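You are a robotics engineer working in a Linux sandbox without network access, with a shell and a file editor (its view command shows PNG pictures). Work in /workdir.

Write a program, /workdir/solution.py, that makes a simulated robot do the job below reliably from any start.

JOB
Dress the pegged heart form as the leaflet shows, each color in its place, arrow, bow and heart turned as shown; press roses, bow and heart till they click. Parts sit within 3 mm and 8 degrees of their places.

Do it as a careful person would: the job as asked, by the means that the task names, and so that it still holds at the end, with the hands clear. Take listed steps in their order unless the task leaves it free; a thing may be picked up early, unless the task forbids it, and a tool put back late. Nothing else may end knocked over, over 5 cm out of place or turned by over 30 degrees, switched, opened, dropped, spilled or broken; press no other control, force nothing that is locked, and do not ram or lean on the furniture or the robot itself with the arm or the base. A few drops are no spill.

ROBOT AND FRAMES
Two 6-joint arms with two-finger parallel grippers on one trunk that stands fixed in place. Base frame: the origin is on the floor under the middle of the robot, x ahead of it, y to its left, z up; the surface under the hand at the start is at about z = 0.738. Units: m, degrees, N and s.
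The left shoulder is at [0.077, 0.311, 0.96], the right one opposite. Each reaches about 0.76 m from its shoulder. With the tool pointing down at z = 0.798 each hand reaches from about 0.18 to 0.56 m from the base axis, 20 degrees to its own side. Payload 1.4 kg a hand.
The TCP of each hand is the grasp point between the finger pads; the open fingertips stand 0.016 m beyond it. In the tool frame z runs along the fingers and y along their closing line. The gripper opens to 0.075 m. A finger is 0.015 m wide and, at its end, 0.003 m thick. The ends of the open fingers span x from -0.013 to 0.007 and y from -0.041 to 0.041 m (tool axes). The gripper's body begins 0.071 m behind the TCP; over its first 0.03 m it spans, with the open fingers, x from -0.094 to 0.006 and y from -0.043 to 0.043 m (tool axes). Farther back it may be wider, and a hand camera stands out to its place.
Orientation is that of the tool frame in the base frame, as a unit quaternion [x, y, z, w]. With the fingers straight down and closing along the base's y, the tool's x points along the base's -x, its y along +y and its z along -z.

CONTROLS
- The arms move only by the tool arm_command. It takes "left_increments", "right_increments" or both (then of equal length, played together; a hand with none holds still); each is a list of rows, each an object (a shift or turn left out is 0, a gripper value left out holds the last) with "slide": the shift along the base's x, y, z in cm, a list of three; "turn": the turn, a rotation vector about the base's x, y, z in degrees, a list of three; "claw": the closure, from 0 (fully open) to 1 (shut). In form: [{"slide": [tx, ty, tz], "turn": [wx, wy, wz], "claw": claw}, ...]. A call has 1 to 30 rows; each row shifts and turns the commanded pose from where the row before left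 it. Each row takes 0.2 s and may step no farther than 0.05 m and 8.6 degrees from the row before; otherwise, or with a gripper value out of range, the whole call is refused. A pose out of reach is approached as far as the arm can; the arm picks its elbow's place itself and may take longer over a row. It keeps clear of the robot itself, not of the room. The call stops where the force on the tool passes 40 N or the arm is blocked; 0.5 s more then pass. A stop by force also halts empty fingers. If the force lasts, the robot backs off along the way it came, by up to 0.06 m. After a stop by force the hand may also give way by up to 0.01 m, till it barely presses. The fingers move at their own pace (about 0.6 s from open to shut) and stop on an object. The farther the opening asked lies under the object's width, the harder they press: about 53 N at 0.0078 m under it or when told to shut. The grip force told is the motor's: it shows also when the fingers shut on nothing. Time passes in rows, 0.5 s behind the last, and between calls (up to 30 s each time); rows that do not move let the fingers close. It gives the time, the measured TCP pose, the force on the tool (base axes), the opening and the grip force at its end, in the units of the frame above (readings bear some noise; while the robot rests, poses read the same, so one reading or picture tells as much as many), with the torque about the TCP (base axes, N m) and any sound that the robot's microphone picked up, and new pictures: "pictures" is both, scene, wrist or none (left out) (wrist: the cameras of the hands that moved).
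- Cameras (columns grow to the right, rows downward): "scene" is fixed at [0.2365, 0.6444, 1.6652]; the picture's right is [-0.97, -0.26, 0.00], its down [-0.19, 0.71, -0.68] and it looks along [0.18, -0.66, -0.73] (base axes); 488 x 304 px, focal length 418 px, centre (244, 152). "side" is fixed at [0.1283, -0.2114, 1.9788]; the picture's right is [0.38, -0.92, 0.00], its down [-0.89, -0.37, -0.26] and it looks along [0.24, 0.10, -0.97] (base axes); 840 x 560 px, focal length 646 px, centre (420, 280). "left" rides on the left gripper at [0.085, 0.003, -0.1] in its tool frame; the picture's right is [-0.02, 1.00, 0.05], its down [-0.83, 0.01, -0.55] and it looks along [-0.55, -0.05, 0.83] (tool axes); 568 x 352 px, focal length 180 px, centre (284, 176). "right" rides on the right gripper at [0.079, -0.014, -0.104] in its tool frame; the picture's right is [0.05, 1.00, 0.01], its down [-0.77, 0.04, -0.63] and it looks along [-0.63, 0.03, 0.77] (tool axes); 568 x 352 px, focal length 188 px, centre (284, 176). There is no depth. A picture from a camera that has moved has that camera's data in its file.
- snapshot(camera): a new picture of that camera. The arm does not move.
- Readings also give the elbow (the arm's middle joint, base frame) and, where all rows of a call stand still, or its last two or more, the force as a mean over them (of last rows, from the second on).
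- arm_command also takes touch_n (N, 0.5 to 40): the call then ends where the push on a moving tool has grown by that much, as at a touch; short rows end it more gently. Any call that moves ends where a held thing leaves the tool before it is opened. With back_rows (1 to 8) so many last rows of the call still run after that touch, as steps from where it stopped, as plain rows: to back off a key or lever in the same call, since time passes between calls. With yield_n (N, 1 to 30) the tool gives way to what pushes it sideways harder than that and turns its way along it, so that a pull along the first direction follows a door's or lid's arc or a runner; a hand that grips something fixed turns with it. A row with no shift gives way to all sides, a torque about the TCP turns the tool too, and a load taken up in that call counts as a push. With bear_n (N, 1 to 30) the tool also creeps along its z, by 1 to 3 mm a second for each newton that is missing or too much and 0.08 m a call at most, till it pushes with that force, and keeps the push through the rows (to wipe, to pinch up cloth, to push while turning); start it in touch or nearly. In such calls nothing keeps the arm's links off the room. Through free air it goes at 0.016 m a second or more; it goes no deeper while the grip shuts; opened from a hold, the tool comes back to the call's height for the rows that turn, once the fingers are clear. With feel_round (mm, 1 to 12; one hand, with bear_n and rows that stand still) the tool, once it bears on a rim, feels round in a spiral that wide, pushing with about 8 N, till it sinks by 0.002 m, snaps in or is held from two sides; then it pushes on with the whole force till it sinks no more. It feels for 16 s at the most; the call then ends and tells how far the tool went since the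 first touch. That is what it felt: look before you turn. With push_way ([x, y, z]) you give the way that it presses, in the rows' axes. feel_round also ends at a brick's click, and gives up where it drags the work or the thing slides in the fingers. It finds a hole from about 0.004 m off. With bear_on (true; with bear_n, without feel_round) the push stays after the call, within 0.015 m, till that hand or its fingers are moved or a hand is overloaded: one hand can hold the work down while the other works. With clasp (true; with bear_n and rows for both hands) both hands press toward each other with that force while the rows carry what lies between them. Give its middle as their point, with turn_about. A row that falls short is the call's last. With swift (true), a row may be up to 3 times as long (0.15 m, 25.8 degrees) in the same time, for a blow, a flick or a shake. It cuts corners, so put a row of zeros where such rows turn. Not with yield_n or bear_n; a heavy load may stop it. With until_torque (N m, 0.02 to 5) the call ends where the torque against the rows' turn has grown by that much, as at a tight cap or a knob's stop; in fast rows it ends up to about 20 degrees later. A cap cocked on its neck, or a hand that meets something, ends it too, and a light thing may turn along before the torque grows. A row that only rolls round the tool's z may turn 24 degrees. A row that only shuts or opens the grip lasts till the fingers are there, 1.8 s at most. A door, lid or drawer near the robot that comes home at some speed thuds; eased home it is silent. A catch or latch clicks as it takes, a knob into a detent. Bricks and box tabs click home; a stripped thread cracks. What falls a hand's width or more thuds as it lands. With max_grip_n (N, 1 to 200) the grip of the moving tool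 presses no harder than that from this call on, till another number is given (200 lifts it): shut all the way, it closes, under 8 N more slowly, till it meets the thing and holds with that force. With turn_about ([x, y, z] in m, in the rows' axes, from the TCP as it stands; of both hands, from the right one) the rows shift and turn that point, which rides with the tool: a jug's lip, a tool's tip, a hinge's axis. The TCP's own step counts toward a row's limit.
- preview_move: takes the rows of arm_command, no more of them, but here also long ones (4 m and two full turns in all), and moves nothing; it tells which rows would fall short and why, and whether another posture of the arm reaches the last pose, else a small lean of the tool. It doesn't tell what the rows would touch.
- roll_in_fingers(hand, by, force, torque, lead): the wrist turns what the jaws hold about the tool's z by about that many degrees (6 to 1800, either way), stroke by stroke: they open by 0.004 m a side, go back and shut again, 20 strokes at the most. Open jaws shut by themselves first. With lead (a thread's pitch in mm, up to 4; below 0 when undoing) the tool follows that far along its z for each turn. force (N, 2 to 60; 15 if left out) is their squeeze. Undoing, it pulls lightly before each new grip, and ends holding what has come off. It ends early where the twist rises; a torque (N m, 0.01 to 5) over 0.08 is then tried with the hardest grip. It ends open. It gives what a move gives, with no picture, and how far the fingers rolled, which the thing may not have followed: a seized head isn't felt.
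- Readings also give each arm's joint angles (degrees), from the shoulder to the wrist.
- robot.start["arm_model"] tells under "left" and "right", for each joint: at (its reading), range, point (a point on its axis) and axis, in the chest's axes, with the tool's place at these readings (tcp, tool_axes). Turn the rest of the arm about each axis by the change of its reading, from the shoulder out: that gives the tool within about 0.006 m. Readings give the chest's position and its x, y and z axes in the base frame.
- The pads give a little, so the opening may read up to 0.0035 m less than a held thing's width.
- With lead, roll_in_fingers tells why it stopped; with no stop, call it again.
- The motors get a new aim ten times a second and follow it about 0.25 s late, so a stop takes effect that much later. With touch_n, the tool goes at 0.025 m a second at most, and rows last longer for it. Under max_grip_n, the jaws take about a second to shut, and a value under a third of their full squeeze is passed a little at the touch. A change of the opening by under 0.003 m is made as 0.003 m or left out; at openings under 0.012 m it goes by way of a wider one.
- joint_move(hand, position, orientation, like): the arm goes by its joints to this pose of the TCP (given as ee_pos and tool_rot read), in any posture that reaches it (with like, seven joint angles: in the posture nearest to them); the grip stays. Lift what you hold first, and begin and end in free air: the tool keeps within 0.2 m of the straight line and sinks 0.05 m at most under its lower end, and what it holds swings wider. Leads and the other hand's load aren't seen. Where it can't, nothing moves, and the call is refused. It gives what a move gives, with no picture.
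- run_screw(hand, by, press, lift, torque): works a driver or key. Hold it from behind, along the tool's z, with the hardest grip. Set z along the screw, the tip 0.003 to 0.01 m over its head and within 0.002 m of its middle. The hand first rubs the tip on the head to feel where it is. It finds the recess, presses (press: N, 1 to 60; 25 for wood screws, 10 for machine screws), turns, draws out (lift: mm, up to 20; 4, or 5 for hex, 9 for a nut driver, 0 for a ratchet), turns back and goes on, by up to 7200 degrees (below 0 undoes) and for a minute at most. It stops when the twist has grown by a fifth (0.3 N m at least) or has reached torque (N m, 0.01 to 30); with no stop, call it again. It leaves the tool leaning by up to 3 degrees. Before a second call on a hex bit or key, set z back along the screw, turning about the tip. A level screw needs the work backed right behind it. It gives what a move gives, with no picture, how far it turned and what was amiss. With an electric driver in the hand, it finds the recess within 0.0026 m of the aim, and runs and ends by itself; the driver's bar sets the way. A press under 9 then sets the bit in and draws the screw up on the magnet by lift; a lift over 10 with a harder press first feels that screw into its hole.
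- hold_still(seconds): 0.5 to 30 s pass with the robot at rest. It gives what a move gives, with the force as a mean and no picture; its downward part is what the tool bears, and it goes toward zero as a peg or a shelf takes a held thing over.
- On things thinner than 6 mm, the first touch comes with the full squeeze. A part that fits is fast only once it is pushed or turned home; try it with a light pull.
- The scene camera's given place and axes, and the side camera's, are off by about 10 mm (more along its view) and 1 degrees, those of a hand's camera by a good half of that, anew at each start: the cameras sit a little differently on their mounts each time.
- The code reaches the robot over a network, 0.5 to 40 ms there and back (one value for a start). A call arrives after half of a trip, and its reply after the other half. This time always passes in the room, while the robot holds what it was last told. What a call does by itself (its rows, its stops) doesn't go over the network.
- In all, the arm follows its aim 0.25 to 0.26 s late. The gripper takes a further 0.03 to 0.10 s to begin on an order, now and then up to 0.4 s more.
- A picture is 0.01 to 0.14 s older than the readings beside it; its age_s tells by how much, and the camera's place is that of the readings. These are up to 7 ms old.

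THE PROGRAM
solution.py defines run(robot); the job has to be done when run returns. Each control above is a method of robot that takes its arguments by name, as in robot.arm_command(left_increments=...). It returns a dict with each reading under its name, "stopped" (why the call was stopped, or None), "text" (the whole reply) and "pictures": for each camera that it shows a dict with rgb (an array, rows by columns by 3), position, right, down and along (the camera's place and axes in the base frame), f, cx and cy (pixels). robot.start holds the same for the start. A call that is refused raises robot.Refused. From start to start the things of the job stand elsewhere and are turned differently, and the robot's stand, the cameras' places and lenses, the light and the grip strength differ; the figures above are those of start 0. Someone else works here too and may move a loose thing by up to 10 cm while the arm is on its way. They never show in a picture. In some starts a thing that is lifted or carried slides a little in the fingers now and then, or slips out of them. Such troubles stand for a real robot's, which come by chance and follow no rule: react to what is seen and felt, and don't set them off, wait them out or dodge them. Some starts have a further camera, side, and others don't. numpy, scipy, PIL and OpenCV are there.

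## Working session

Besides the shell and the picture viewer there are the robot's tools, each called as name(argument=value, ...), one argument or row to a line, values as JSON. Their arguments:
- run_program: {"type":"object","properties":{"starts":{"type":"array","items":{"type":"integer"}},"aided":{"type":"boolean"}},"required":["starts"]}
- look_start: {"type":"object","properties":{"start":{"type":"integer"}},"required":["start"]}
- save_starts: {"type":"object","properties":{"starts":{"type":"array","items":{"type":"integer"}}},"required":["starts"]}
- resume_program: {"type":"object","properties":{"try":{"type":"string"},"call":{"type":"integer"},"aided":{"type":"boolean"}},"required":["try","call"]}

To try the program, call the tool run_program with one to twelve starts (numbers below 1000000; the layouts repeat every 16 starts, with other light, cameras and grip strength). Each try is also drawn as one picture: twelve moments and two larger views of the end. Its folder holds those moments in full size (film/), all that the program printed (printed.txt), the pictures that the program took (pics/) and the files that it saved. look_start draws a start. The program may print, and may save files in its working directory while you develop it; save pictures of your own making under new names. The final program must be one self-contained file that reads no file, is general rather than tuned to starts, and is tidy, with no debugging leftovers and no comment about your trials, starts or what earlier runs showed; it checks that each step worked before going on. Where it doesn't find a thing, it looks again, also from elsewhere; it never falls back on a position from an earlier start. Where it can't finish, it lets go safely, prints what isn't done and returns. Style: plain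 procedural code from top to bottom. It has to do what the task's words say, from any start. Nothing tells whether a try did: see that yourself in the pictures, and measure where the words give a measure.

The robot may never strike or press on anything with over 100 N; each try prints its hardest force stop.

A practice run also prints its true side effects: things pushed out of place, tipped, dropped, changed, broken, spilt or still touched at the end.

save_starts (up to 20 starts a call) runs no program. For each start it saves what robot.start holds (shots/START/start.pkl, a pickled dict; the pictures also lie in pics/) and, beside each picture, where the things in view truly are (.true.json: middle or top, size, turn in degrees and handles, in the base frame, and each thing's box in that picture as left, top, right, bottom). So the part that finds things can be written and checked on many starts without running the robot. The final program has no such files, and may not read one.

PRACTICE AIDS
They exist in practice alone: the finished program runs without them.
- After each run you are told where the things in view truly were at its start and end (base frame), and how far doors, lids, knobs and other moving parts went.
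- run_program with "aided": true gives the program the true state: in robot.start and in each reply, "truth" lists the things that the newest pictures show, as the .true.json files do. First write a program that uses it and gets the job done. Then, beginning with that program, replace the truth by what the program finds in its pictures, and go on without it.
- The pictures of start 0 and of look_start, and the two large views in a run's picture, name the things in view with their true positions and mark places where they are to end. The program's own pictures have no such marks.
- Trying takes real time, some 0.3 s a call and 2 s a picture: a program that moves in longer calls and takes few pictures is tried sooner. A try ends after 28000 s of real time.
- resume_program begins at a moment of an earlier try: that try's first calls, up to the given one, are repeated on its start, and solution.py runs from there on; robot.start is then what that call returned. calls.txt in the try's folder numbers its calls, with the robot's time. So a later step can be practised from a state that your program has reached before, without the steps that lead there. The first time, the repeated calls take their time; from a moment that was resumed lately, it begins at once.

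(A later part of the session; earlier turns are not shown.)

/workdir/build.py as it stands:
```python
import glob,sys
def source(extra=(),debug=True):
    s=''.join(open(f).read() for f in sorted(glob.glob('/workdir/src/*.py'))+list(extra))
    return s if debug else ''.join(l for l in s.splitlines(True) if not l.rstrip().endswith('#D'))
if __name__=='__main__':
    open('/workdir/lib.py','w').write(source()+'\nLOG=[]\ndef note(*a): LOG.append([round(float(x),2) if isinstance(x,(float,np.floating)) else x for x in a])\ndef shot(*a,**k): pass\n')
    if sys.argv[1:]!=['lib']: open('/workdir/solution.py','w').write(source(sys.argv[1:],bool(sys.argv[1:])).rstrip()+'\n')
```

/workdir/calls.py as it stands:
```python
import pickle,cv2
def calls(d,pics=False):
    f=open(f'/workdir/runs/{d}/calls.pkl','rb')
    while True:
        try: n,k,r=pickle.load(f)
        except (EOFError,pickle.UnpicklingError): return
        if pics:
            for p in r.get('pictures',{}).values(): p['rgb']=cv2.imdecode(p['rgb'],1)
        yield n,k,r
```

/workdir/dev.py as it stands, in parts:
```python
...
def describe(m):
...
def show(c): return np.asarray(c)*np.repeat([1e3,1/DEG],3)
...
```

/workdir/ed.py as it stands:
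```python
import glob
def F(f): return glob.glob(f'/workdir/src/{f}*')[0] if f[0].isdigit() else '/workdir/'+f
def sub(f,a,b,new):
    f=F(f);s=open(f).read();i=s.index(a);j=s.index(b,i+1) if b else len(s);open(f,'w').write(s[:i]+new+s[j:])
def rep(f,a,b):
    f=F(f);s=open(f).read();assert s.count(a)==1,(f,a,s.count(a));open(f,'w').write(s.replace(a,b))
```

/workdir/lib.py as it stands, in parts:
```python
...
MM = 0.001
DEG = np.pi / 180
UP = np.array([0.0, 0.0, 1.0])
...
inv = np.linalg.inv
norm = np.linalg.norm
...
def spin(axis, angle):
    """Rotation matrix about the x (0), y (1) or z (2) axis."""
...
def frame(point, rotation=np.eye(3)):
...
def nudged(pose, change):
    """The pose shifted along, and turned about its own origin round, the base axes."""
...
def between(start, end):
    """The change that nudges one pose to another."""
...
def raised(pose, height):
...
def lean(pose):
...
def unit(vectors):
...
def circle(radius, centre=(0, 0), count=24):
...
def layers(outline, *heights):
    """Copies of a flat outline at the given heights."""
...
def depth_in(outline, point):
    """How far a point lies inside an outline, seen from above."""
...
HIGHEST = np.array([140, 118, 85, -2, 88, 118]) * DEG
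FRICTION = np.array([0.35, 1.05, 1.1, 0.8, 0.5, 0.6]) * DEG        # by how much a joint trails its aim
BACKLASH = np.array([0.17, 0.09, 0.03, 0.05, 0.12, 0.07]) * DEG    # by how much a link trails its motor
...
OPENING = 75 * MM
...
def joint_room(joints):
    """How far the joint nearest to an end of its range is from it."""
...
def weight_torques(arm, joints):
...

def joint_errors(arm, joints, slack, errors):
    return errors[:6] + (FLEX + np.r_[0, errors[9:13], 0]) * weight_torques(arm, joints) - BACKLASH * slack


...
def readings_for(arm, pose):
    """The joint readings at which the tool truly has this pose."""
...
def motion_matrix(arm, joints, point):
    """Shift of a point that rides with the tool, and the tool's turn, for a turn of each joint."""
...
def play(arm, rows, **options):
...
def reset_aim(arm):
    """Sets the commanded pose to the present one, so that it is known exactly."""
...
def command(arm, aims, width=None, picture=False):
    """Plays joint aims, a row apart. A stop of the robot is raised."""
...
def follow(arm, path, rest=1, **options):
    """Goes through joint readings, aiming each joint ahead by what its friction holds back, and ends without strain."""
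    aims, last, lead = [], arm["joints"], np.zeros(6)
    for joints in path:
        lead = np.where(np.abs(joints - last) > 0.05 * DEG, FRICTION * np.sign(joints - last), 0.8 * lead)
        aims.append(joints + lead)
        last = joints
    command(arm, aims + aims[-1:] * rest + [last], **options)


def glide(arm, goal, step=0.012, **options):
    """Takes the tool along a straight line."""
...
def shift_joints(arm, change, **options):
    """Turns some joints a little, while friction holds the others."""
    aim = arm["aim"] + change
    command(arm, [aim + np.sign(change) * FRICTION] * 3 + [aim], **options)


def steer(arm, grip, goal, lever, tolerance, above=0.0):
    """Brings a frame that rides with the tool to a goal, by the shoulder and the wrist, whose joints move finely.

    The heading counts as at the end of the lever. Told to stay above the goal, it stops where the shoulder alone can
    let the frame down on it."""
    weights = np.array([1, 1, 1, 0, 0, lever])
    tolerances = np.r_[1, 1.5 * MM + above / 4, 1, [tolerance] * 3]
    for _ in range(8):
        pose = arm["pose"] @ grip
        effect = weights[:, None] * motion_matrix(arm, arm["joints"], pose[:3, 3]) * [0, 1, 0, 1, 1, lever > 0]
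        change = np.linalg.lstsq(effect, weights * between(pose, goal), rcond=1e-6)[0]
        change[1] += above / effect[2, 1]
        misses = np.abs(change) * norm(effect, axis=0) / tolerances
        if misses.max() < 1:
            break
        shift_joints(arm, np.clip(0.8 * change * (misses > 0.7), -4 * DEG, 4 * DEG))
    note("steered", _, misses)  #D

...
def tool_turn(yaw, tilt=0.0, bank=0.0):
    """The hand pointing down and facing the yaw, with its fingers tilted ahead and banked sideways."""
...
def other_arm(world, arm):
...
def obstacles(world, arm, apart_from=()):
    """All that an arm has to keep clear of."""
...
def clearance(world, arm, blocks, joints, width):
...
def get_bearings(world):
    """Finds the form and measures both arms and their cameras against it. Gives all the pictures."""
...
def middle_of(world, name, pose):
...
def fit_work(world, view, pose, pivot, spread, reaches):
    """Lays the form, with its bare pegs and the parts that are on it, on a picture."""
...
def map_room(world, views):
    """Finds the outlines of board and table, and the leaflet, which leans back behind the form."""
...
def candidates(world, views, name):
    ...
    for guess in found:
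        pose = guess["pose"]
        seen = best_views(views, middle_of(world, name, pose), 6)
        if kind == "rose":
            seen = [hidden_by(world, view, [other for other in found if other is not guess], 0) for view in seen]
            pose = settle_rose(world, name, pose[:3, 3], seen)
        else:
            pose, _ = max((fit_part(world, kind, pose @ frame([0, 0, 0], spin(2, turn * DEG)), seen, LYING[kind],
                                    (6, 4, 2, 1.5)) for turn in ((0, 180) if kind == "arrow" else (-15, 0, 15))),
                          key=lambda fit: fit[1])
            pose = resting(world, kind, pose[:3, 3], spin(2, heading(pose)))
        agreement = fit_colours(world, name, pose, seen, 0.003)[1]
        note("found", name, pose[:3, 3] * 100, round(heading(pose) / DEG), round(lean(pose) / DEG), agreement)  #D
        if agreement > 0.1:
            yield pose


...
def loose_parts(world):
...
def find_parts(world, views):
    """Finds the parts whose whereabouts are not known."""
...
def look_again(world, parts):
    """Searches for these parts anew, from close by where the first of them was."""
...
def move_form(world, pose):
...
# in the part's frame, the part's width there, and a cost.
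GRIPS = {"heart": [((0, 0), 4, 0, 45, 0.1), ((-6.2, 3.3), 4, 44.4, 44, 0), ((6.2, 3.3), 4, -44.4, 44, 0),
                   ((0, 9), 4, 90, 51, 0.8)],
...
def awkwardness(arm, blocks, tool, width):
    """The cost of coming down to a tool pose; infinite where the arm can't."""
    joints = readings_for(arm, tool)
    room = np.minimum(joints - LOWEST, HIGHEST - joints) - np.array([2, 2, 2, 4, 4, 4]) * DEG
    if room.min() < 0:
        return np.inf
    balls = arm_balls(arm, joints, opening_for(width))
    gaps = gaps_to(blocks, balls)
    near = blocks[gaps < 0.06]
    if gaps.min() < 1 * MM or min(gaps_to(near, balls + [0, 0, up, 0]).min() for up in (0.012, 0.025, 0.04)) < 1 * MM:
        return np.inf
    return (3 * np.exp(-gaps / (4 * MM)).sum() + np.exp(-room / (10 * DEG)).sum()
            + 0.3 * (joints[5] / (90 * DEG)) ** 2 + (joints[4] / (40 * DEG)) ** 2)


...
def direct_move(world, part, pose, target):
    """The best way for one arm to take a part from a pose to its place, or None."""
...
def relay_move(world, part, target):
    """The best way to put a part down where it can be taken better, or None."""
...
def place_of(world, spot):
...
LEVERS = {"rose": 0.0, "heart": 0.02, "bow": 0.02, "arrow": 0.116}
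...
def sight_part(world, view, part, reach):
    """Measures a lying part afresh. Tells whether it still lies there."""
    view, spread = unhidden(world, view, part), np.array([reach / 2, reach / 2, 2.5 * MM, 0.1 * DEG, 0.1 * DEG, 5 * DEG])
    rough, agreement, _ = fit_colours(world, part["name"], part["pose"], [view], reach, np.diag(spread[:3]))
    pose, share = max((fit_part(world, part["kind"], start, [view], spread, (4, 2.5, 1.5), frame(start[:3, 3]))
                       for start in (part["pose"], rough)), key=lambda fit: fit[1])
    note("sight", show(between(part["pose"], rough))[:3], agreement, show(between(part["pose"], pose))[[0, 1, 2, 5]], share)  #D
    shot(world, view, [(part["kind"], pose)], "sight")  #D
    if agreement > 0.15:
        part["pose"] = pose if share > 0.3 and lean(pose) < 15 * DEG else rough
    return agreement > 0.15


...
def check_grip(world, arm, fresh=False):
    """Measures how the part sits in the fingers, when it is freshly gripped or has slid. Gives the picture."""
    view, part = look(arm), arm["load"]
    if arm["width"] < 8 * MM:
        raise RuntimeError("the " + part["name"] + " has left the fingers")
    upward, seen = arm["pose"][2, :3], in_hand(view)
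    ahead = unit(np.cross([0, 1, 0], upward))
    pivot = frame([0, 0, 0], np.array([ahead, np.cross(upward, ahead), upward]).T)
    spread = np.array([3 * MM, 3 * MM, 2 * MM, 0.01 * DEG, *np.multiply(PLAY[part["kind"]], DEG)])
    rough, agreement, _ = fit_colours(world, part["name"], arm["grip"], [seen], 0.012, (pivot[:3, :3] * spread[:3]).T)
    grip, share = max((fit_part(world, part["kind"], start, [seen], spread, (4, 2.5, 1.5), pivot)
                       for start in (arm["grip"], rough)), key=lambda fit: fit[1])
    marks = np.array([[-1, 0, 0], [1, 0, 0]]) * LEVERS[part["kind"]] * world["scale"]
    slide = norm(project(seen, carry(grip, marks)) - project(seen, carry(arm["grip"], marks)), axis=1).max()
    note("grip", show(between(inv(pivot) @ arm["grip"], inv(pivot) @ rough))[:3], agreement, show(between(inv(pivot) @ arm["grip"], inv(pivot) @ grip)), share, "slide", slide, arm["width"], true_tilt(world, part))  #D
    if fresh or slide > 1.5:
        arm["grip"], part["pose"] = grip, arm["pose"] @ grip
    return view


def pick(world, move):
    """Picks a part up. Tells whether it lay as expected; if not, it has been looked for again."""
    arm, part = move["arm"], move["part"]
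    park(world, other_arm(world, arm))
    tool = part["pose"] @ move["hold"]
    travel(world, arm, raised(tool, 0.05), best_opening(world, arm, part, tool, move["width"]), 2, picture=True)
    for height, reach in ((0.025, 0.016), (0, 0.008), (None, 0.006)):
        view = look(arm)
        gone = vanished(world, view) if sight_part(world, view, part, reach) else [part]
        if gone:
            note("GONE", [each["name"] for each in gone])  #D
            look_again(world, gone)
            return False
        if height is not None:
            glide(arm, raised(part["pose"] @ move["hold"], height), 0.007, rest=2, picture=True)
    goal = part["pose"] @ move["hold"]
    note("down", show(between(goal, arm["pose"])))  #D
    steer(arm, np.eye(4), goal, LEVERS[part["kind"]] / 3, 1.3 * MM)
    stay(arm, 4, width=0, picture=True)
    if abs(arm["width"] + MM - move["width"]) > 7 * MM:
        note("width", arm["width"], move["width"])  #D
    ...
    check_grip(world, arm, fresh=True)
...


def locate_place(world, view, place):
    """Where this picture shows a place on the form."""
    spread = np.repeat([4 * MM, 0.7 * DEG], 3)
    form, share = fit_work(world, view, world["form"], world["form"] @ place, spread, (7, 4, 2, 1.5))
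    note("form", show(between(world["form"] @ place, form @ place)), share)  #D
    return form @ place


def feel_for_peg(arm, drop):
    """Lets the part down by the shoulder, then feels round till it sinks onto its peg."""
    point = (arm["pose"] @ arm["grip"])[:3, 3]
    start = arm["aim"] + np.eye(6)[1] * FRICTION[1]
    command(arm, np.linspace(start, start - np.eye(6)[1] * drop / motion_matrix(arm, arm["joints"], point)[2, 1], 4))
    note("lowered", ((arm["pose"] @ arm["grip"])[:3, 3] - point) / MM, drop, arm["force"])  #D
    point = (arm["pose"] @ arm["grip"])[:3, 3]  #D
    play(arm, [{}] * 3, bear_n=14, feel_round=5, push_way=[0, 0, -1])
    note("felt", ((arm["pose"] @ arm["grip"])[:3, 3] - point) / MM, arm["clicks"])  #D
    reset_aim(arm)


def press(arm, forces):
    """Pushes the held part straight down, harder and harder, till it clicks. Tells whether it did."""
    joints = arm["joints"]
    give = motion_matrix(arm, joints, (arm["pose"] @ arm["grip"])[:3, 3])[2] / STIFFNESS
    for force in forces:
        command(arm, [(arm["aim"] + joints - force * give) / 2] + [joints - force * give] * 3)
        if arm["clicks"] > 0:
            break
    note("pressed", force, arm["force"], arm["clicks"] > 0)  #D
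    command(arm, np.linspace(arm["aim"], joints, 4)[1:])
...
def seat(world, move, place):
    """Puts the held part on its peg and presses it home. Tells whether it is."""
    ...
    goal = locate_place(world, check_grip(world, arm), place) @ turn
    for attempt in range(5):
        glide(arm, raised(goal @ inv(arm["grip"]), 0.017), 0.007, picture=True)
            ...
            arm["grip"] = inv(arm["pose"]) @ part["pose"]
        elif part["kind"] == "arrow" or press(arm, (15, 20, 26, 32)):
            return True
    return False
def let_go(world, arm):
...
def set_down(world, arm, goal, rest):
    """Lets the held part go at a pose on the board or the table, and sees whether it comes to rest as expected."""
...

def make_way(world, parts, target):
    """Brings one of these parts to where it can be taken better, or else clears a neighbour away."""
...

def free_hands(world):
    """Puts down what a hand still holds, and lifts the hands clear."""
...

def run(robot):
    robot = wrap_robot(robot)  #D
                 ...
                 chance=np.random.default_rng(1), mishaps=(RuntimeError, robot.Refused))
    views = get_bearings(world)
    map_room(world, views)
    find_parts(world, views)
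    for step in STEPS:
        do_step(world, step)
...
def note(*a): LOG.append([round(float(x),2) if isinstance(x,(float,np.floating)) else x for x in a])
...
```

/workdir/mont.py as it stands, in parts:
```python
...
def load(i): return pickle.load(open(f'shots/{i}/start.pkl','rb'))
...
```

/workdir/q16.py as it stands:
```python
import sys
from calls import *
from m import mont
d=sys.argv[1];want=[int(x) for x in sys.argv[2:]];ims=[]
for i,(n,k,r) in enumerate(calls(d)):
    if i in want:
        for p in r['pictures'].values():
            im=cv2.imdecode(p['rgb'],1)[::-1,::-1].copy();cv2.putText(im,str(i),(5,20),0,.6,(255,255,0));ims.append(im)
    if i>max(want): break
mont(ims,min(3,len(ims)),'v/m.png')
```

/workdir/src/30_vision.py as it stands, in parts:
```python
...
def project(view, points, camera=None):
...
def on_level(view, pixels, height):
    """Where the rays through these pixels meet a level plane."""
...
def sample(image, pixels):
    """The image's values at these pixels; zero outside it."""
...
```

View /workdir/v/m.png

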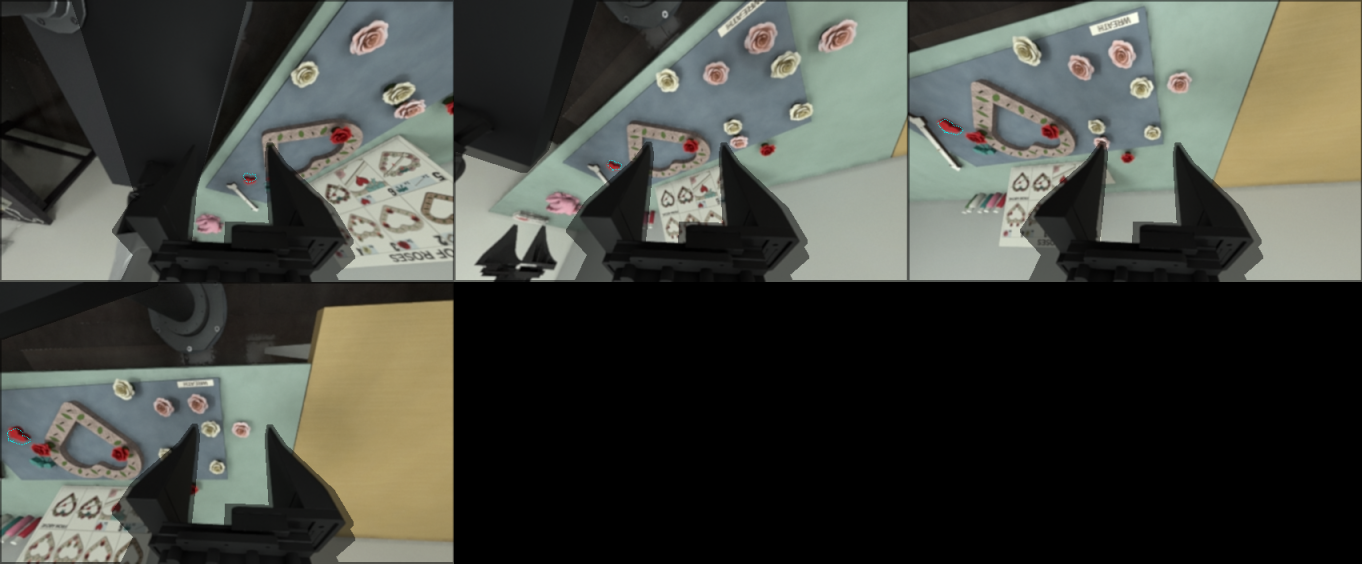

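```bash
cd /workdir && cat >> q24.py <<'X'
pt=middle_of(w,name,p['pose'])
for v in V: print(v['hand'],v['tool'][:3,3],round(norm(v['camera'][:3,3]-pt),2),project(v,pt),sample(v["free"], project(v, layers(circle(0.02, count=6), 0) + pt)[:, None]).mean())
X
python3 q24.py 020_start0 147 172 heart; python3 - <<'X'
from W import *
w=pickle.load(open('runs/020_start0/w133.pkl','rb'));arm=w['arms']['right'];blocks=obstacles(w,arm,[other_arm(w,arm)])
for reach, tilt, shown in ((0.22, -18, 0.2), (0.31, -6, 0.33), (0.39, 12, 0.5)):
    o=[]
    for swing in np.arange(-70,80,26)*DEG:
        ahead = spin(2, swing)[:, 0];pose = frame(arm["base"] + reach * ahead + 0.02 * UP, tool_turn(swing, tilt * DEG));j=readings_for(arm,pose)
        o.append(f"{swing/DEG:.0f}:{depth_in(w['board outline'], arm['base'] + shown * ahead):.2f},{joint_room(j)/DEG:.0f},{clearance(w,arm,blocks,j,OPENING):.3f}")
    print(o)
X
```

```text
found heart [ 36.14 -43.31  74.5 ] -120 0 0.22890842026423075
found heart [ 80.03 -78.32  73.63] -79 0 -0.16556997140670016
[array([ 0.36, -0.43,  0.75])] [ 0.37 -0.44  0.75]
left [0.68 0.02 0.82] 0.55 [-969.19   25.7 ] 0.0
left [ 0.18 -0.07  0.98] 0.61 [311.74 221.02] 1.0
left [0.2  0.02 0.98] 0.66 [276.8  288.46] 0.6666667
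left [0.33 0.02 0.98] 0.63 [200.7  205.81] 1.0
left [0.31 0.11 0.98] 0.7 [160.   263.34] 0.33333334
left [0.43 0.17 0.98] 0.72 [ 52.93 158.82] 1.0
left [0.36 0.24 0.98] 0.77 [ 22.87 193.22] 1.0
right [ 0.35 -0.56  0.98] 0.33 [400.2  -26.06] 0.0
right [ 0.44 -0.41  0.98] 0.31 [264.37 -20.25] 0.16666667
right [ 0.44 -0.23  0.97] 0.35 [ 108.41 -100.2 ] 0.0
right [ 0.38 -0.07  0.98] 0.44 [-365.44 -653.49] 0.0
right [0.24 0.04 0.98] 0.52 [-11072.68 -15902.95] 0.0
['-70:-0.10,-5,0.093', '-44:-0.03,-5,0.093', '-18:0.00,-5,0.093', '8:-0.00,-5,0.093', '34:-0.05,-5,0.093', '60:-0.12,-5,0.090']
['-70:-0.05,-1,0.090', '-44:0.06,-1,0.090', '-18:0.13,-1,0.090', '8:0.12,-1,0.090', '34:0.05,-1,0.090', '60:-0.07,-1,0.090']
['-70:-0.18,15,0.090', '-44:-0.04,14,0.090', '-18:0.04,14,0.090', '8:0.05,14,0.090', '34:0.16,14,0.090', '60:-0.01,15,0.090']
```

```bash
cd /workdir && python3 - <<'X'
from W import *
w=pickle.load(open('runs/020_start0/w133.pkl','rb'));arm=w['arms']['right'];blocks=obstacles(w,arm,[other_arm(w,arm)])
for h in (-0.02,0.02,0.04):
  for reach in (0.18,0.22,0.27,0.32):
    o=[]
    for tilt in (-15,-8,0,5,10):
        pose = frame(arm["base"] + [reach,0,h], tool_turn(0, tilt * DEG));j=readings_for(arm,pose);cam=pose@arm['mount']
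        near=on_level(dict(camera=cam,f=185,centre=np.array([284,176])),[284,5],w['table'])[0]-arm['base'][0]
        o.append(f"{tilt}:{joint_room(j)/DEG:.0f},{clearance(w,arm,blocks,j,OPENING):.3f},{near:.2f}")
    print(h,reach,o)
X
```

```text
-0.02 0.18 ['-15:8,0.079,0.04', '-8:12,0.065,0.07', '0:18,0.048,0.10', '5:21,0.039,0.11', '10:25,0.029,0.13']
-0.02 0.22 ['-15:6,0.093,0.08', '-8:12,0.096,0.11', '0:18,0.086,0.14', '5:23,0.077,0.15', '10:27,0.068,0.17']
-0.02 0.27 ['-15:2,0.090,0.13', '-8:9,0.092,0.16', '0:17,0.094,0.19', '5:23,0.097,0.20', '10:28,0.098,0.22']
-0.02 0.32 ['-15:-4,0.090,0.18', '-8:4,0.090,0.21', '0:14,0.091,0.24', '5:20,0.092,0.25', '10:26,0.094,0.27']
0.02 0.18 ['-15:-1,0.097,0.02', '-8:3,0.088,0.06', '0:9,0.072,0.09', '5:12,0.062,0.11', '10:15,0.052,0.14']
0.02 0.22 ['-15:-3,0.094,0.06', '-8:3,0.097,0.10', '0:9,0.098,0.13', '5:14,0.092,0.15', '10:18,0.082,0.18']
0.02 0.27 ['-15:-7,0.090,0.11', '-8:0,0.092,0.15', '0:8,0.095,0.18', '5:13,0.097,0.20', '10:19,0.098,0.23']
0.02 0.32 ['-15:-14,0.090,0.16', '-8:-5,0.090,0.20', '0:5,0.091,0.23', '5:11,0.092,0.25', '10:17,0.094,0.28']
0.04 0.18 ['-15:-6,0.097,0.02', '-8:-1,0.098,0.05', '0:4,0.088,0.09', '5:8,0.078,0.12', '10:11,0.068,0.14']
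0.04 0.22 ['-15:-7,0.094,0.06', '-8:-2,0.097,0.09', '0:5,0.098,0.13', '5:9,0.097,0.16', '10:13,0.094,0.18']
0.04 0.27 ['-15:-11,0.090,0.11', '-8:-4,0.092,0.14', '0:4,0.095,0.18', '5:9,0.097,0.21', '10:14,0.098,0.23']
0.04 0.32 ['-15:-19,0.090,0.16', '-8:-10,0.090,0.19', '0:0,0.091,0.23', '5:6,0.092,0.26', '10:13,0.094,0.28']
```

```bash
cd /workdir && awk -F'[][ ]' '($2>=300 && $2<=331) || ($2>=355 && $2<=398)' runs/020_start2/log.txt | grep -vE 'sight|steered|reply' | sed 's/grip \[[^]]*\]/grip/' | cut -c1-140; rm -f v/m.png; python3 q16.py 020_start2 316 326 394
```

```text
[300 665] ===== pink rose [34.85 -9.3 ] R tilt20>20 roll-2>58 =1.1
[304 674] down [-3.07 -2.82  0.27 -0.34  0.52 -1.44]
[306 678] grip 0.8647 [-0.24  0.25 -0.1   0.    0.06 -0.  ] 0.5568 slide 0.4577 0.0435 true tilt 0 yaw 65.0 mine 0.0
[309 685] grip 1.0336 [-0.8  -0.18  0.81  0.    0.06 -0.  ] 0.4773 slide 0.2005 0.0435 true tilt 1 yaw 79.0 mine 0.5
[309 685] form [10.32 -3.36  0.1  -0.23  0.22 -0.75] 0.7078
[310 688] grip 0.9235 [-1.12 -0.11  1.22 -0.    0.11 -0.  ] 0.4886 slide 0.2262 0.0435 true tilt 0 yaw 79.0 mine 0.4
[310 688] form [ 4.   -2.97 -0.65 -0.37 -0.64  0.01] 0.1773
[310 688] before [ 4.48 -2.63 21.03 -0.    0.75 -0.64]
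[313 692] lowered [-0.18  0.03 -4.26] 0.0079 [-6.2  1.   1.8]
[314 710] felt [ 1.39  0.35 -2.37] 0
[316 712] grip 1.0196 [ 0.14 -0.15 -0.12 -0.    0.05 -0.  ] 0.4157 slide 0.2049 0.0435 true tilt 2 yaw 78.0 mine 1.3
[316 712] form [ 3.88 -2.1  -3.27 -0.21 -0.36 -1.54] 0.2784
[316 712] LOWERED 0 [ 3.93 -0.9  11.42  1.42  0.81  0.36] [-0.6 -0.3  3.4]
[317 714] grip 0.8685 [-0.11 -0.22 -0.26 -0.    0.05  0.  ] 0.4943 slide 0.4579 0.0435 true tilt 1 yaw 78.0 mine 0.3
[317 714] form [ 3.81 -2.2  -4.1   0.19 -0.01 -0.2 ] 0.2041
[317 714] before [-1.93 -0.36 11.44  0.02  0.19 -1.25]
[323 723] lowered [-0.32  0.06 -0.28] 0.01 [ 1.  -1.   1.5]
[324 743] felt [  4.88  -0.86 -14.25] 0
[326 745] grip 0.7503 [-0.39  0.24  0.85 -0.    0.1  -0.  ] 0.4045 slide 0.6103 0.0435 true tilt 5 yaw 78.0 mine 5.4
[326 745] form [ 5.26 -2.78 -3.15  0.17 -0.15 -2.13] 0.6036
[326 745] LOWERED 1 [ 6.01 -1.23  1.02 -1.98 -4.98  0.18] [-1.  -0.1  3.6]
[330 751] pressed 32 [ 1.3  0.5 28.2] False
[356 828] down [-2.28 -1.26  2.54  0.05  0.3  -0.32]
[365 843] grip 0.9513 [-0.05  0.42 -1.08  0.    0.04 -0.  ] 0.8023 slide 1.2361 0.0423 true tilt 0 yaw 133.0 mine 0.0
[368 851] grip 1.104 [-0.34 -0.06  0.39  0.   -0.02  0.  ] 0.5581 slide 0.0989 0.0423 true tilt 2 yaw 49.0 mine 1.0
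[368 851] form [ 8.96 -1.33  0.28  0.2  -0.66  0.12] 0.2126
[369 853] grip 1.1156 [-0.48 -0.07  0.43  0.    0.03  0.  ] 0.5814 slide 0.0549 0.0423 true tilt 2 yaw 49.0 mine 0.9
[369 853] form [ 4.32 -2.97  0.41  0.54 -0.93  1.5 ] 0.2169
[369 853] before [ 5.46  4.73 19.94 -0.17  0.13 -1.07]
[372 858] lowered [-2.47 -0.15 -7.28] 0.0111 [-2.1  0.7  2.2]
[373 876] felt [ 0.82 -1.13 -2.63] 0
[375 878] grip 1.104 [ 0.92  0.06 -1.04  0.   -0.03  0.  ] 0.5698 slide 0.2712 0.0423 true tilt 1 yaw 49.0 mine 1.3
[375 878] form [-0.89 -0.27  1.44 -0.06 -0.85  1.37] 0.1145
[375 878] LOWERED 0 [ 7.36 -4.08  8.02 -1.16  0.4  -0.75] [ 0.4 -0.5  4.1]
[376 879] grip 1.0721 [ 1.1  -0.07 -1.1  -0.   -0.06  0.  ] 0.5116 slide 0.203 0.0423 true tilt 0 yaw 50.0 mine 0.8
[376 879] form [-1.28  3.01  0.48 -0.49  0.51  0.76] 0.0872
[376 879] before [-5.6  -4.59  8.73  0.    0.07  0.31]
[379 884] lowered [-0.06 -0.   -0.  ] 0.0099 [-3.4 -1.2 -0.1]
[380 902] felt [ 2.75  1.99 -8.49] 0
[382 904] grip 1.0394 [ 0.53 -0.04 -0.61  0.   -0.07  0.  ] 0.6047 slide 0.2267 0.0423 true tilt 4 yaw 49.0 mine 3.4
[382 904] form [ 0.23  0.19  1.15  0.34 -0.66  1.31] 0.1322
[382 904] LOWERED 1 [ 4.15  4.12  8.43 -1.02 -2.71 -0.17] [-0.1  0.9  4.2]
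[383 906] grip 1.1079 [ 0.92  0.05 -0.76 -0.   -0.03  0.  ] 0.5349 slide 0.0284 0.0423 true tilt 2 yaw 49.0 mine 1.5
[383 906] form [-1.4  -1.25  1.92 -0.42 -0.41  0.54] 0.1073
[383 906] before [ 4.04  1.77 20.84  0.5  -1.13  0.65]
[391 918] lowered [-2.57 -0.16 -6.2 ] 0.0088 [-0.9 -0.3  1.3]
[392 937] felt [-0.15  0.55 -9.9 ] 0
[394 938] grip 1.0612 [ 2.09 -0.06 -1.82 -0.    0.02 -0.  ] 0.6279 slide 0.1655 0.0423 true tilt 1 yaw 49.0 mine 2.0
[394 938] form [-0.78 -1.72 -0.62  0.19 -0.24  1.37] 0.1156
[394 938] LOWERED 2 [-1.78  0.14  1.77 -2.11  0.87 -0.26] [-0.3 -1.1  3.3]
[398 945] pressed 32 [ 1.7  0.1 29.9] False
```

View /workdir/v/m.png

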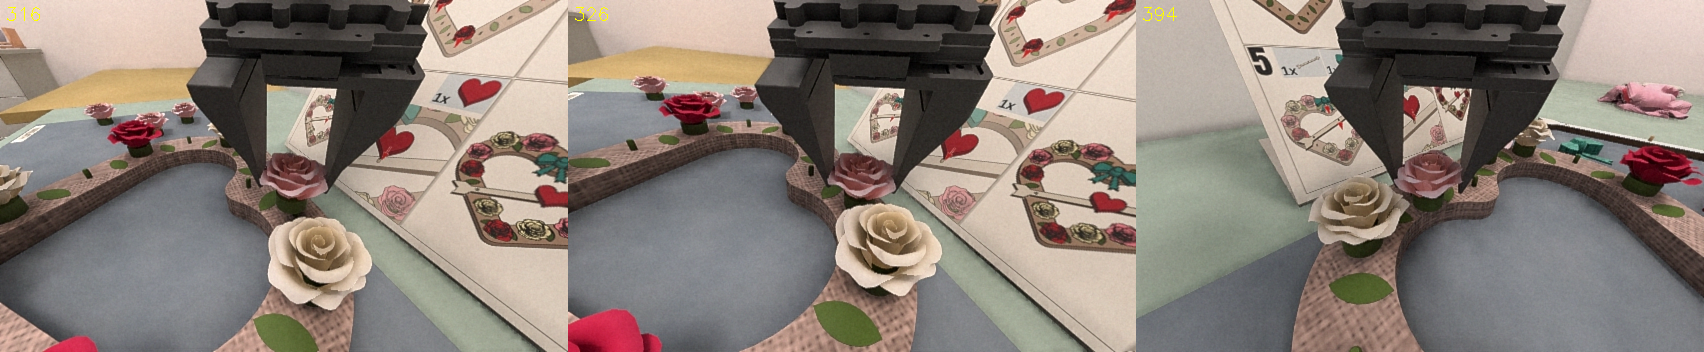

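```bash
cd /workdir && for i in 0 4 5 7; do grep -h '\] form \[' runs/020_start$i/log.txt | awk '{print $NF}' | sort -n | awk '{a[NR]=$1} END{print a[1],a[2],a[5],a[int(NR/2)],a[NR]}'; done; grep -h -A4 '===== arrow' runs/020_start[02457]/log.txt | grep sight | awk '{printf "%s ",$NF}'; echo; for i in 0 2 4 5 7; do awk '/===== arrow/{f=1} /===== bow/{f=0} f' runs/020_start$i/log.txt | grep grip | sed 's/.*\] \([0-9.]*\) slide.*/\1/' | tr '\n' ' '; done; echo
python3 - <<'X'
from ed import *
rep('20','FRICTION = np.array([0.35, 1.05, 1.1, 0.8, 0.5, 0.6]) * DEG        # by how much a joint trails its aim',
         'FRICTION = np.array([0.35, 0.58, 1.1, 0.8, 0.6, 0.6]) * DEG        # by how much a joint trails its aim')
rep('20','''def joint_errors(''','''def friction(arm, joints):
    """By how much the joints trail their aims; the shoulder does so the more, the more it bears."""
    return FRICTION + np.eye(6)[1] * 0.085 * DEG * np.abs(weight_torques(arm, joints))


def joint_errors(''')
rep('20','FRICTION * np.sign(joints - last), 0.8','friction(arm, joints) * np.sign(joints - last), 0.8')
rep('20','[aim + np.sign(change) * FRICTION] * 3','[aim + np.sign(change) * friction(arm, aim)] * 3')
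rep('20','np.r_[1, 1.5 * MM + above / 4, 1, [tolerance] * 3]','np.r_[1, max(tolerance, above / 2), 1, [tolerance] * 3]')
rep('45','((0.22, -18, 0.2), (0.31, -6, 0.33), (0.39, 12, 0.5))','((0.2, -6, 0.22), (0.29, 3, 0.35), (0.39, 12, 0.5))')
rep('45','reach * ahead + 0.02 * UP','reach * ahead')
rep('60','"heart": [((0, 0), 4, 0, 45, 0.1),','"heart": [((0, 0), 4, 0, 45, 5),')
rep('60','''    return (3 * np.exp(-gaps / (4 * MM)).sum() + np.exp(-room / (10 * DEG)).sum()
''','''    # A stretched elbow counts most, as the arm then can't be steered finely.
    return (3 * np.exp(-gaps / (4 * MM)).sum() + np.exp(-room / (10 * DEG)) @ [1, 1, 12, 1, 1, 1]
''')
sub('70','def locate_place(','def press(','''def locate_place(world, view, place):
    """Where this picture shows a place on the form, which may have been pushed a little."""
    def fitted(start):
        return fit_work(world, view, start, start @ place, np.repeat([4 * MM, 0.7 * DEG], 3), (7, 4, 2, 1.5))
    form, share = fitted(world["form"])
    for radius in (7 * MM, 14 * MM):
        if share < 0.6:
            fits = [fitted(frame(shift) @ world["form"]) for shift in layers(circle(radius, count=8), 0)]
            form, share = max(fits + [(form, share)], key=lambda fit: fit[1])
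    note("form", show(between(world["form"] @ place, form @ place)), share)  #D
    if share < 0.4:
        raise RuntimeError("the form is not where it was")
    move_form(world, nudged(world["form"], between(world["form"], form) * [1, 1, 0, 0, 0, 1]))
    return form @ place


def feel_for_peg(arm, drop):
    """Lets the part down by the shoulder, then feels round till it sinks onto its peg."""
    point, shoulder = (arm["pose"] @ arm["grip"])[:3, 3], np.eye(6)[1]
    start = np.where(shoulder, arm["joints"] + friction(arm, arm["joints"]), arm["aim"])
    command(arm, np.linspace(start, start - shoulder * drop / motion_matrix(arm, arm["joints"], point)[2, 1], 6))
    note("lowered", ((arm["pose"] @ arm["grip"])[:3, 3] - point) / MM, drop, arm["force"])  #D
    point = (arm["pose"] @ arm["grip"])[:3, 3]  #D
    play(arm, [{}] * 3, bear_n=14, feel_round=10, push_way=[0, 0, -1])
    note("felt", ((arm["pose"] @ arm["grip"])[:3, 3] - point) / MM, arm["clicks"])  #D
    reset_aim(arm)


''')
sub('70','    for attempt in range(5):','        if arm["clicks"] > 0:\n            return True','''    for attempt in range(8):
        glide(arm, raised(goal @ inv(arm["grip"]), 0.018), 0.007, picture=True)
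        goal = locate_place(world, check_grip(world, arm), place) @ turn
        # Under a push a rose creeps away from the arm, so it starts a little short. Later attempts start at random.
        short = unit((arm["base"] - goal[:3, 3]) * [1, 1, 0]) * (0.7 * MM if part["kind"] == "rose" else 0)
        top = frame(short + np.r_[world["chance"].normal(0, 0.7 * MM * (attempt > 1), 2), 9.2 * size]) @ goal
        note("before", show(between(goal, part["pose"])))  #D
        steer(arm, arm["grip"], top, LEVERS[part["kind"]], 0.5 * MM, 6 * MM)
        feel_for_peg(arm, part["pose"][2, 3] - top[2, 3] + 6 * MM)
''')
rep('70','''        elif part["kind"] == "arrow" or press(arm, (15, 20, 26, 32)):
            return True''','''        elif norm(between(goal, part["pose"])[:2]) < 3 * MM and (part["kind"] == "arrow" or press(arm, (15, 20, 26, 32))):
            return True''')
rep('70','''    steer(arm, np.eye(4), goal, LEVERS[part["kind"]] / 3, 1.3 * MM)
''','''    steer(arm, np.eye(4), goal, LEVERS[part["kind"]] / 3, (3 if part["kind"] == "rose" else 1.6) * MM)
''')
rep('70','''    if agreement > 0.15:
        part["pose"] = pose if share > 0.3 and lean(pose) < 15 * DEG else rough
    return agreement > 0.15
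''','''    if agreement < 0.15 or (part["kind"] != "rose" and share < 0.5):
        return False
    part["pose"] = pose if share > 0.3 and lean(pose) < 15 * DEG else rough
    return True
''')
rep('70','''    if fresh or slide > 1.5:''','''    if agreement < 0 or (part["kind"] in ("heart", "bow") and share < 0.4):
        raise RuntimeError("the " + part["name"] + " sits askew in the fingers")
    if fresh or slide > 1.5:''')
rep('55','((0, 180) if kind == "arrow" else (-15, 0, 15))','range(0, 360, 180 if kind == "arrow" else 30)')
sub('80','def make_way(','def free_hands(','''def relay(world, move):
    note("===== relay", describe(move), move["goal"][:2, 3] * 100, lean(move["goal"]) / DEG)  #D
    if pick(world, move):
        set_down(world, move["arm"], move["goal"], move["rest"])


def make_way(world, parts, target):
    """Brings one of these parts to where it can be taken better, or else clears a neighbour away."""
    neighbours = [each for each in loose_parts(world) if each["name"] != parts[0]["name"]
                  and norm(each["pose"][:3, 3] - parts[0]["pose"][:3, 3]) < 0.11]
    for part in parts + sorted(neighbours, key=lambda each: norm(each["pose"][:3, 3] - parts[0]["pose"][:3, 3])):
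        if move := relay_move(world, part, target):
            return relay(world, move)
    raise RuntimeError("no way to take the " + parts[0]["name"])


def work_on(world, step):
    """Does the next thing that a step of the leaflet needs."""
    name, place = step[0], place_of(world, step[1])
    parts, target = [part for part in loose_parts(world) if part["name"] == name], world["form"] @ place
    if not parts:
        raise RuntimeError("no " + name + " in sight")
    doubtful = [part for part in parts if lean(part["pose"]) > 15 * DEG and not part.get("seen close")]
    move = min(filter(None, (direct_move(world, part, part["pose"], target) for part in parts)),
               key=lambda move: move["cost"], default=None)
    move and note("=====", describe(move))  #D
    if move is None and doubtful:
        look_again(world, doubtful[:1])
    elif move is None:
        make_way(world, parts, target)
    elif move["cost"] > 7 and (easier := relay_move(world, move["part"], target)) and easier["cost"] + 3 < move["cost"]:
        relay(world, easier)
    elif pick(world, move):
        if not seat(world, move, place):
            raise RuntimeError("the " + name + " does not go home")
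        move["part"].update(step=step, place=place)
        let_go(world, move["arm"])
        move["part"]["pose"] = world["form"] @ place


''')
rep('80','''    views = get_bearings(world)
    map_room(world, views)
    find_parts(world, views)
''','''    explore(world)
''')
rep('80','''def run(robot):''','''def explore(world):
    views = get_bearings(world)
    map_room(world, views)
    find_parts(world, views)


def run(robot):''')
X
python3 build.py lib; cat q8.py
```

```text
0.7155 0.7667 0.7984 0.8785 1.0
0.8357 0.8386 0.849 0.9233 0.9893
0.7576 0.7683 0.7773 0.8959 0.9934
0.7698 0.7812 0.7892 0.8821 0.9952
0.9125 0.91 0.964 0.9529 0.9404 0.9408 0.947 0.9679 0.9628 0.8015 0.8432 0.8548 0.9828 0.9839 0.9845 
0.9222 0.882 0.9106 0.9314 0.905 0.8465 0.9 0.9015 0.9514 0.9468 0.9521 0.9787 0.8857 0.8199 0.8857 0.891 0.9862 0.9302 0.9861 0.9953 
from W import *
for i in map(int,sys.argv[1:]):
    w=WB(i);t=time.time();map_room(w,w['views']);LOG.clear();find_parts(w,w['views']);t=time.time()-t
    E={}
    for p in w['parts']:
        q=min([q for q in w['truth'] if q['kind']==p['kind']],key=lambda q:norm(q['pose'][:3,3]-p['pose'][:3,3]));e=show(between(q['pose'],p['pose']))
        if p['kind']=='rose': E.setdefault('rose',[]).append([norm(e[:2]),abs(e[2]),abs(lean(p['pose'])-lean(q['pose']))/DEG])
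        else: E[p['kind']]=np.round([norm(e[:2]),e[2],e[5]]).astype(int)
    E['rose']=np.max(E['rose'],0).round()
    F=[l for l in LOG if l[0]=='found'];R=[sorted([x[1] for x in (l[1][6:] if len(l[1])>7 else l[1][:6])])[-2:] for l in LOG if l[0]=='rose'];K=sorted(l[1] for l in LOG if l[0]=='pinkness')
    print(i,len(w['parts']),len(F),*[f'{k}{v}' for k,v in E.items()],'|',*[l[5:] for l in F if 'rose' not in l[1]],np.min([l[5:6] for l in F if 'rose' in l[1]],0),np.diff(R).min().round(2),K[3:5],round(t))
    for v in w['views']:v['maps']={}
    pickle.dump(dict(w,views=[]),open(f'worlds/{i}.pkl','wb'))
```

```bash
cd /workdir && cat > q25.py <<'X'
import sys,re
for d in sys.argv[1:]:
    fresh=False
    for l in open(f'runs/{d}/log.txt'):
        if '] down' in l: fresh=True
        m=re.search(r'grip \[.*?\] (\S+) (\[.*?\]) (\S+) slide (\S+) (\S+)(?: true tilt (\d+) yaw \S+ mine (\S+))?',l)
        if '=====' in l: k=' '.join(l.split()[3:5])
        if m:
            if (not fresh and float(m[4])>1.5) or (m[6] and abs(int(m[6])-float(m[7]))>3) or float(m[1])<.4: print(d[-2:],l.split()[0],k,m[1],m[2],m[3],m[4],m[6],m[7])
            fresh=False
X
python3 q25.py 020_start{2,4,5,7}
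```

```text
t2 [534 arrow [ 0.8943 [ 0.23 -0.3   1.42  0.   -0.98 -0.43] 0.9015 2.9977 0 0.9
t2 [548 bow [ 0.7319 [-1.12 -0.62 -0.01  0.    2.13  0.32] 0.6243 1.6782 2 1.6
t4 [402 arrow [ 0.8181 [ 0.17  0.03  0.2  -0.   -1.33 -0.13] 0.9787 2.1778 1 2.5
t4 [468 heart [ 1.0048 [-6.98  0.39  9.38  0.    0.52 -2.59] 0.9219 4.6472 0 0.4
t5 [110 red rose 1.1807 [ 1.28  0.18  2.49 -0.    0.01 -0.  ] 0.3377 3.3269 0 0.7
t5 [111 red rose 1.2055 [-0.01 -0.06  5.23  0.    0.    0.  ] 0.5974 5.5135 0 1.1
t5 [417 bow [ 0.6745 [ 1.95  1.05 -1.69  0.    1.42  1.93] 0.5811 1.6129 2 1.5
t5 [580 heart [ 0.9044 [ 0.29 -0.01  0.38 -0.   -1.25  0.06] 0.9298 0.7185 5 1.7
t5 [588 heart [ 0.9051 [ 0.23 -0.04  0.45 -0.   -1.05 -0.19] 0.9286 0.6515 6 2.2
t5 [591 heart [ 0.8755 [ 0.92 -0.25 -0.78 -0.   -1.07 -0.34] 1.0 0.5059 4 0.6
t7 [249 cream rose 0.7513 [-1.59 -0.15 -1.34  0.    0.17 -0.  ] 0.5 2.9126 1 1.1
t7 [382 arrow [ 1.054 [ 0.22  0.04  1.25 -0.   -0.74  0.05] 0.9953 2.3102 2 3.0
t7 [400 bow [ 0.7923 [-1.21  0.5   0.36 -0.    1.17  0.81] 0.5132 1.5787 1 0.8
```

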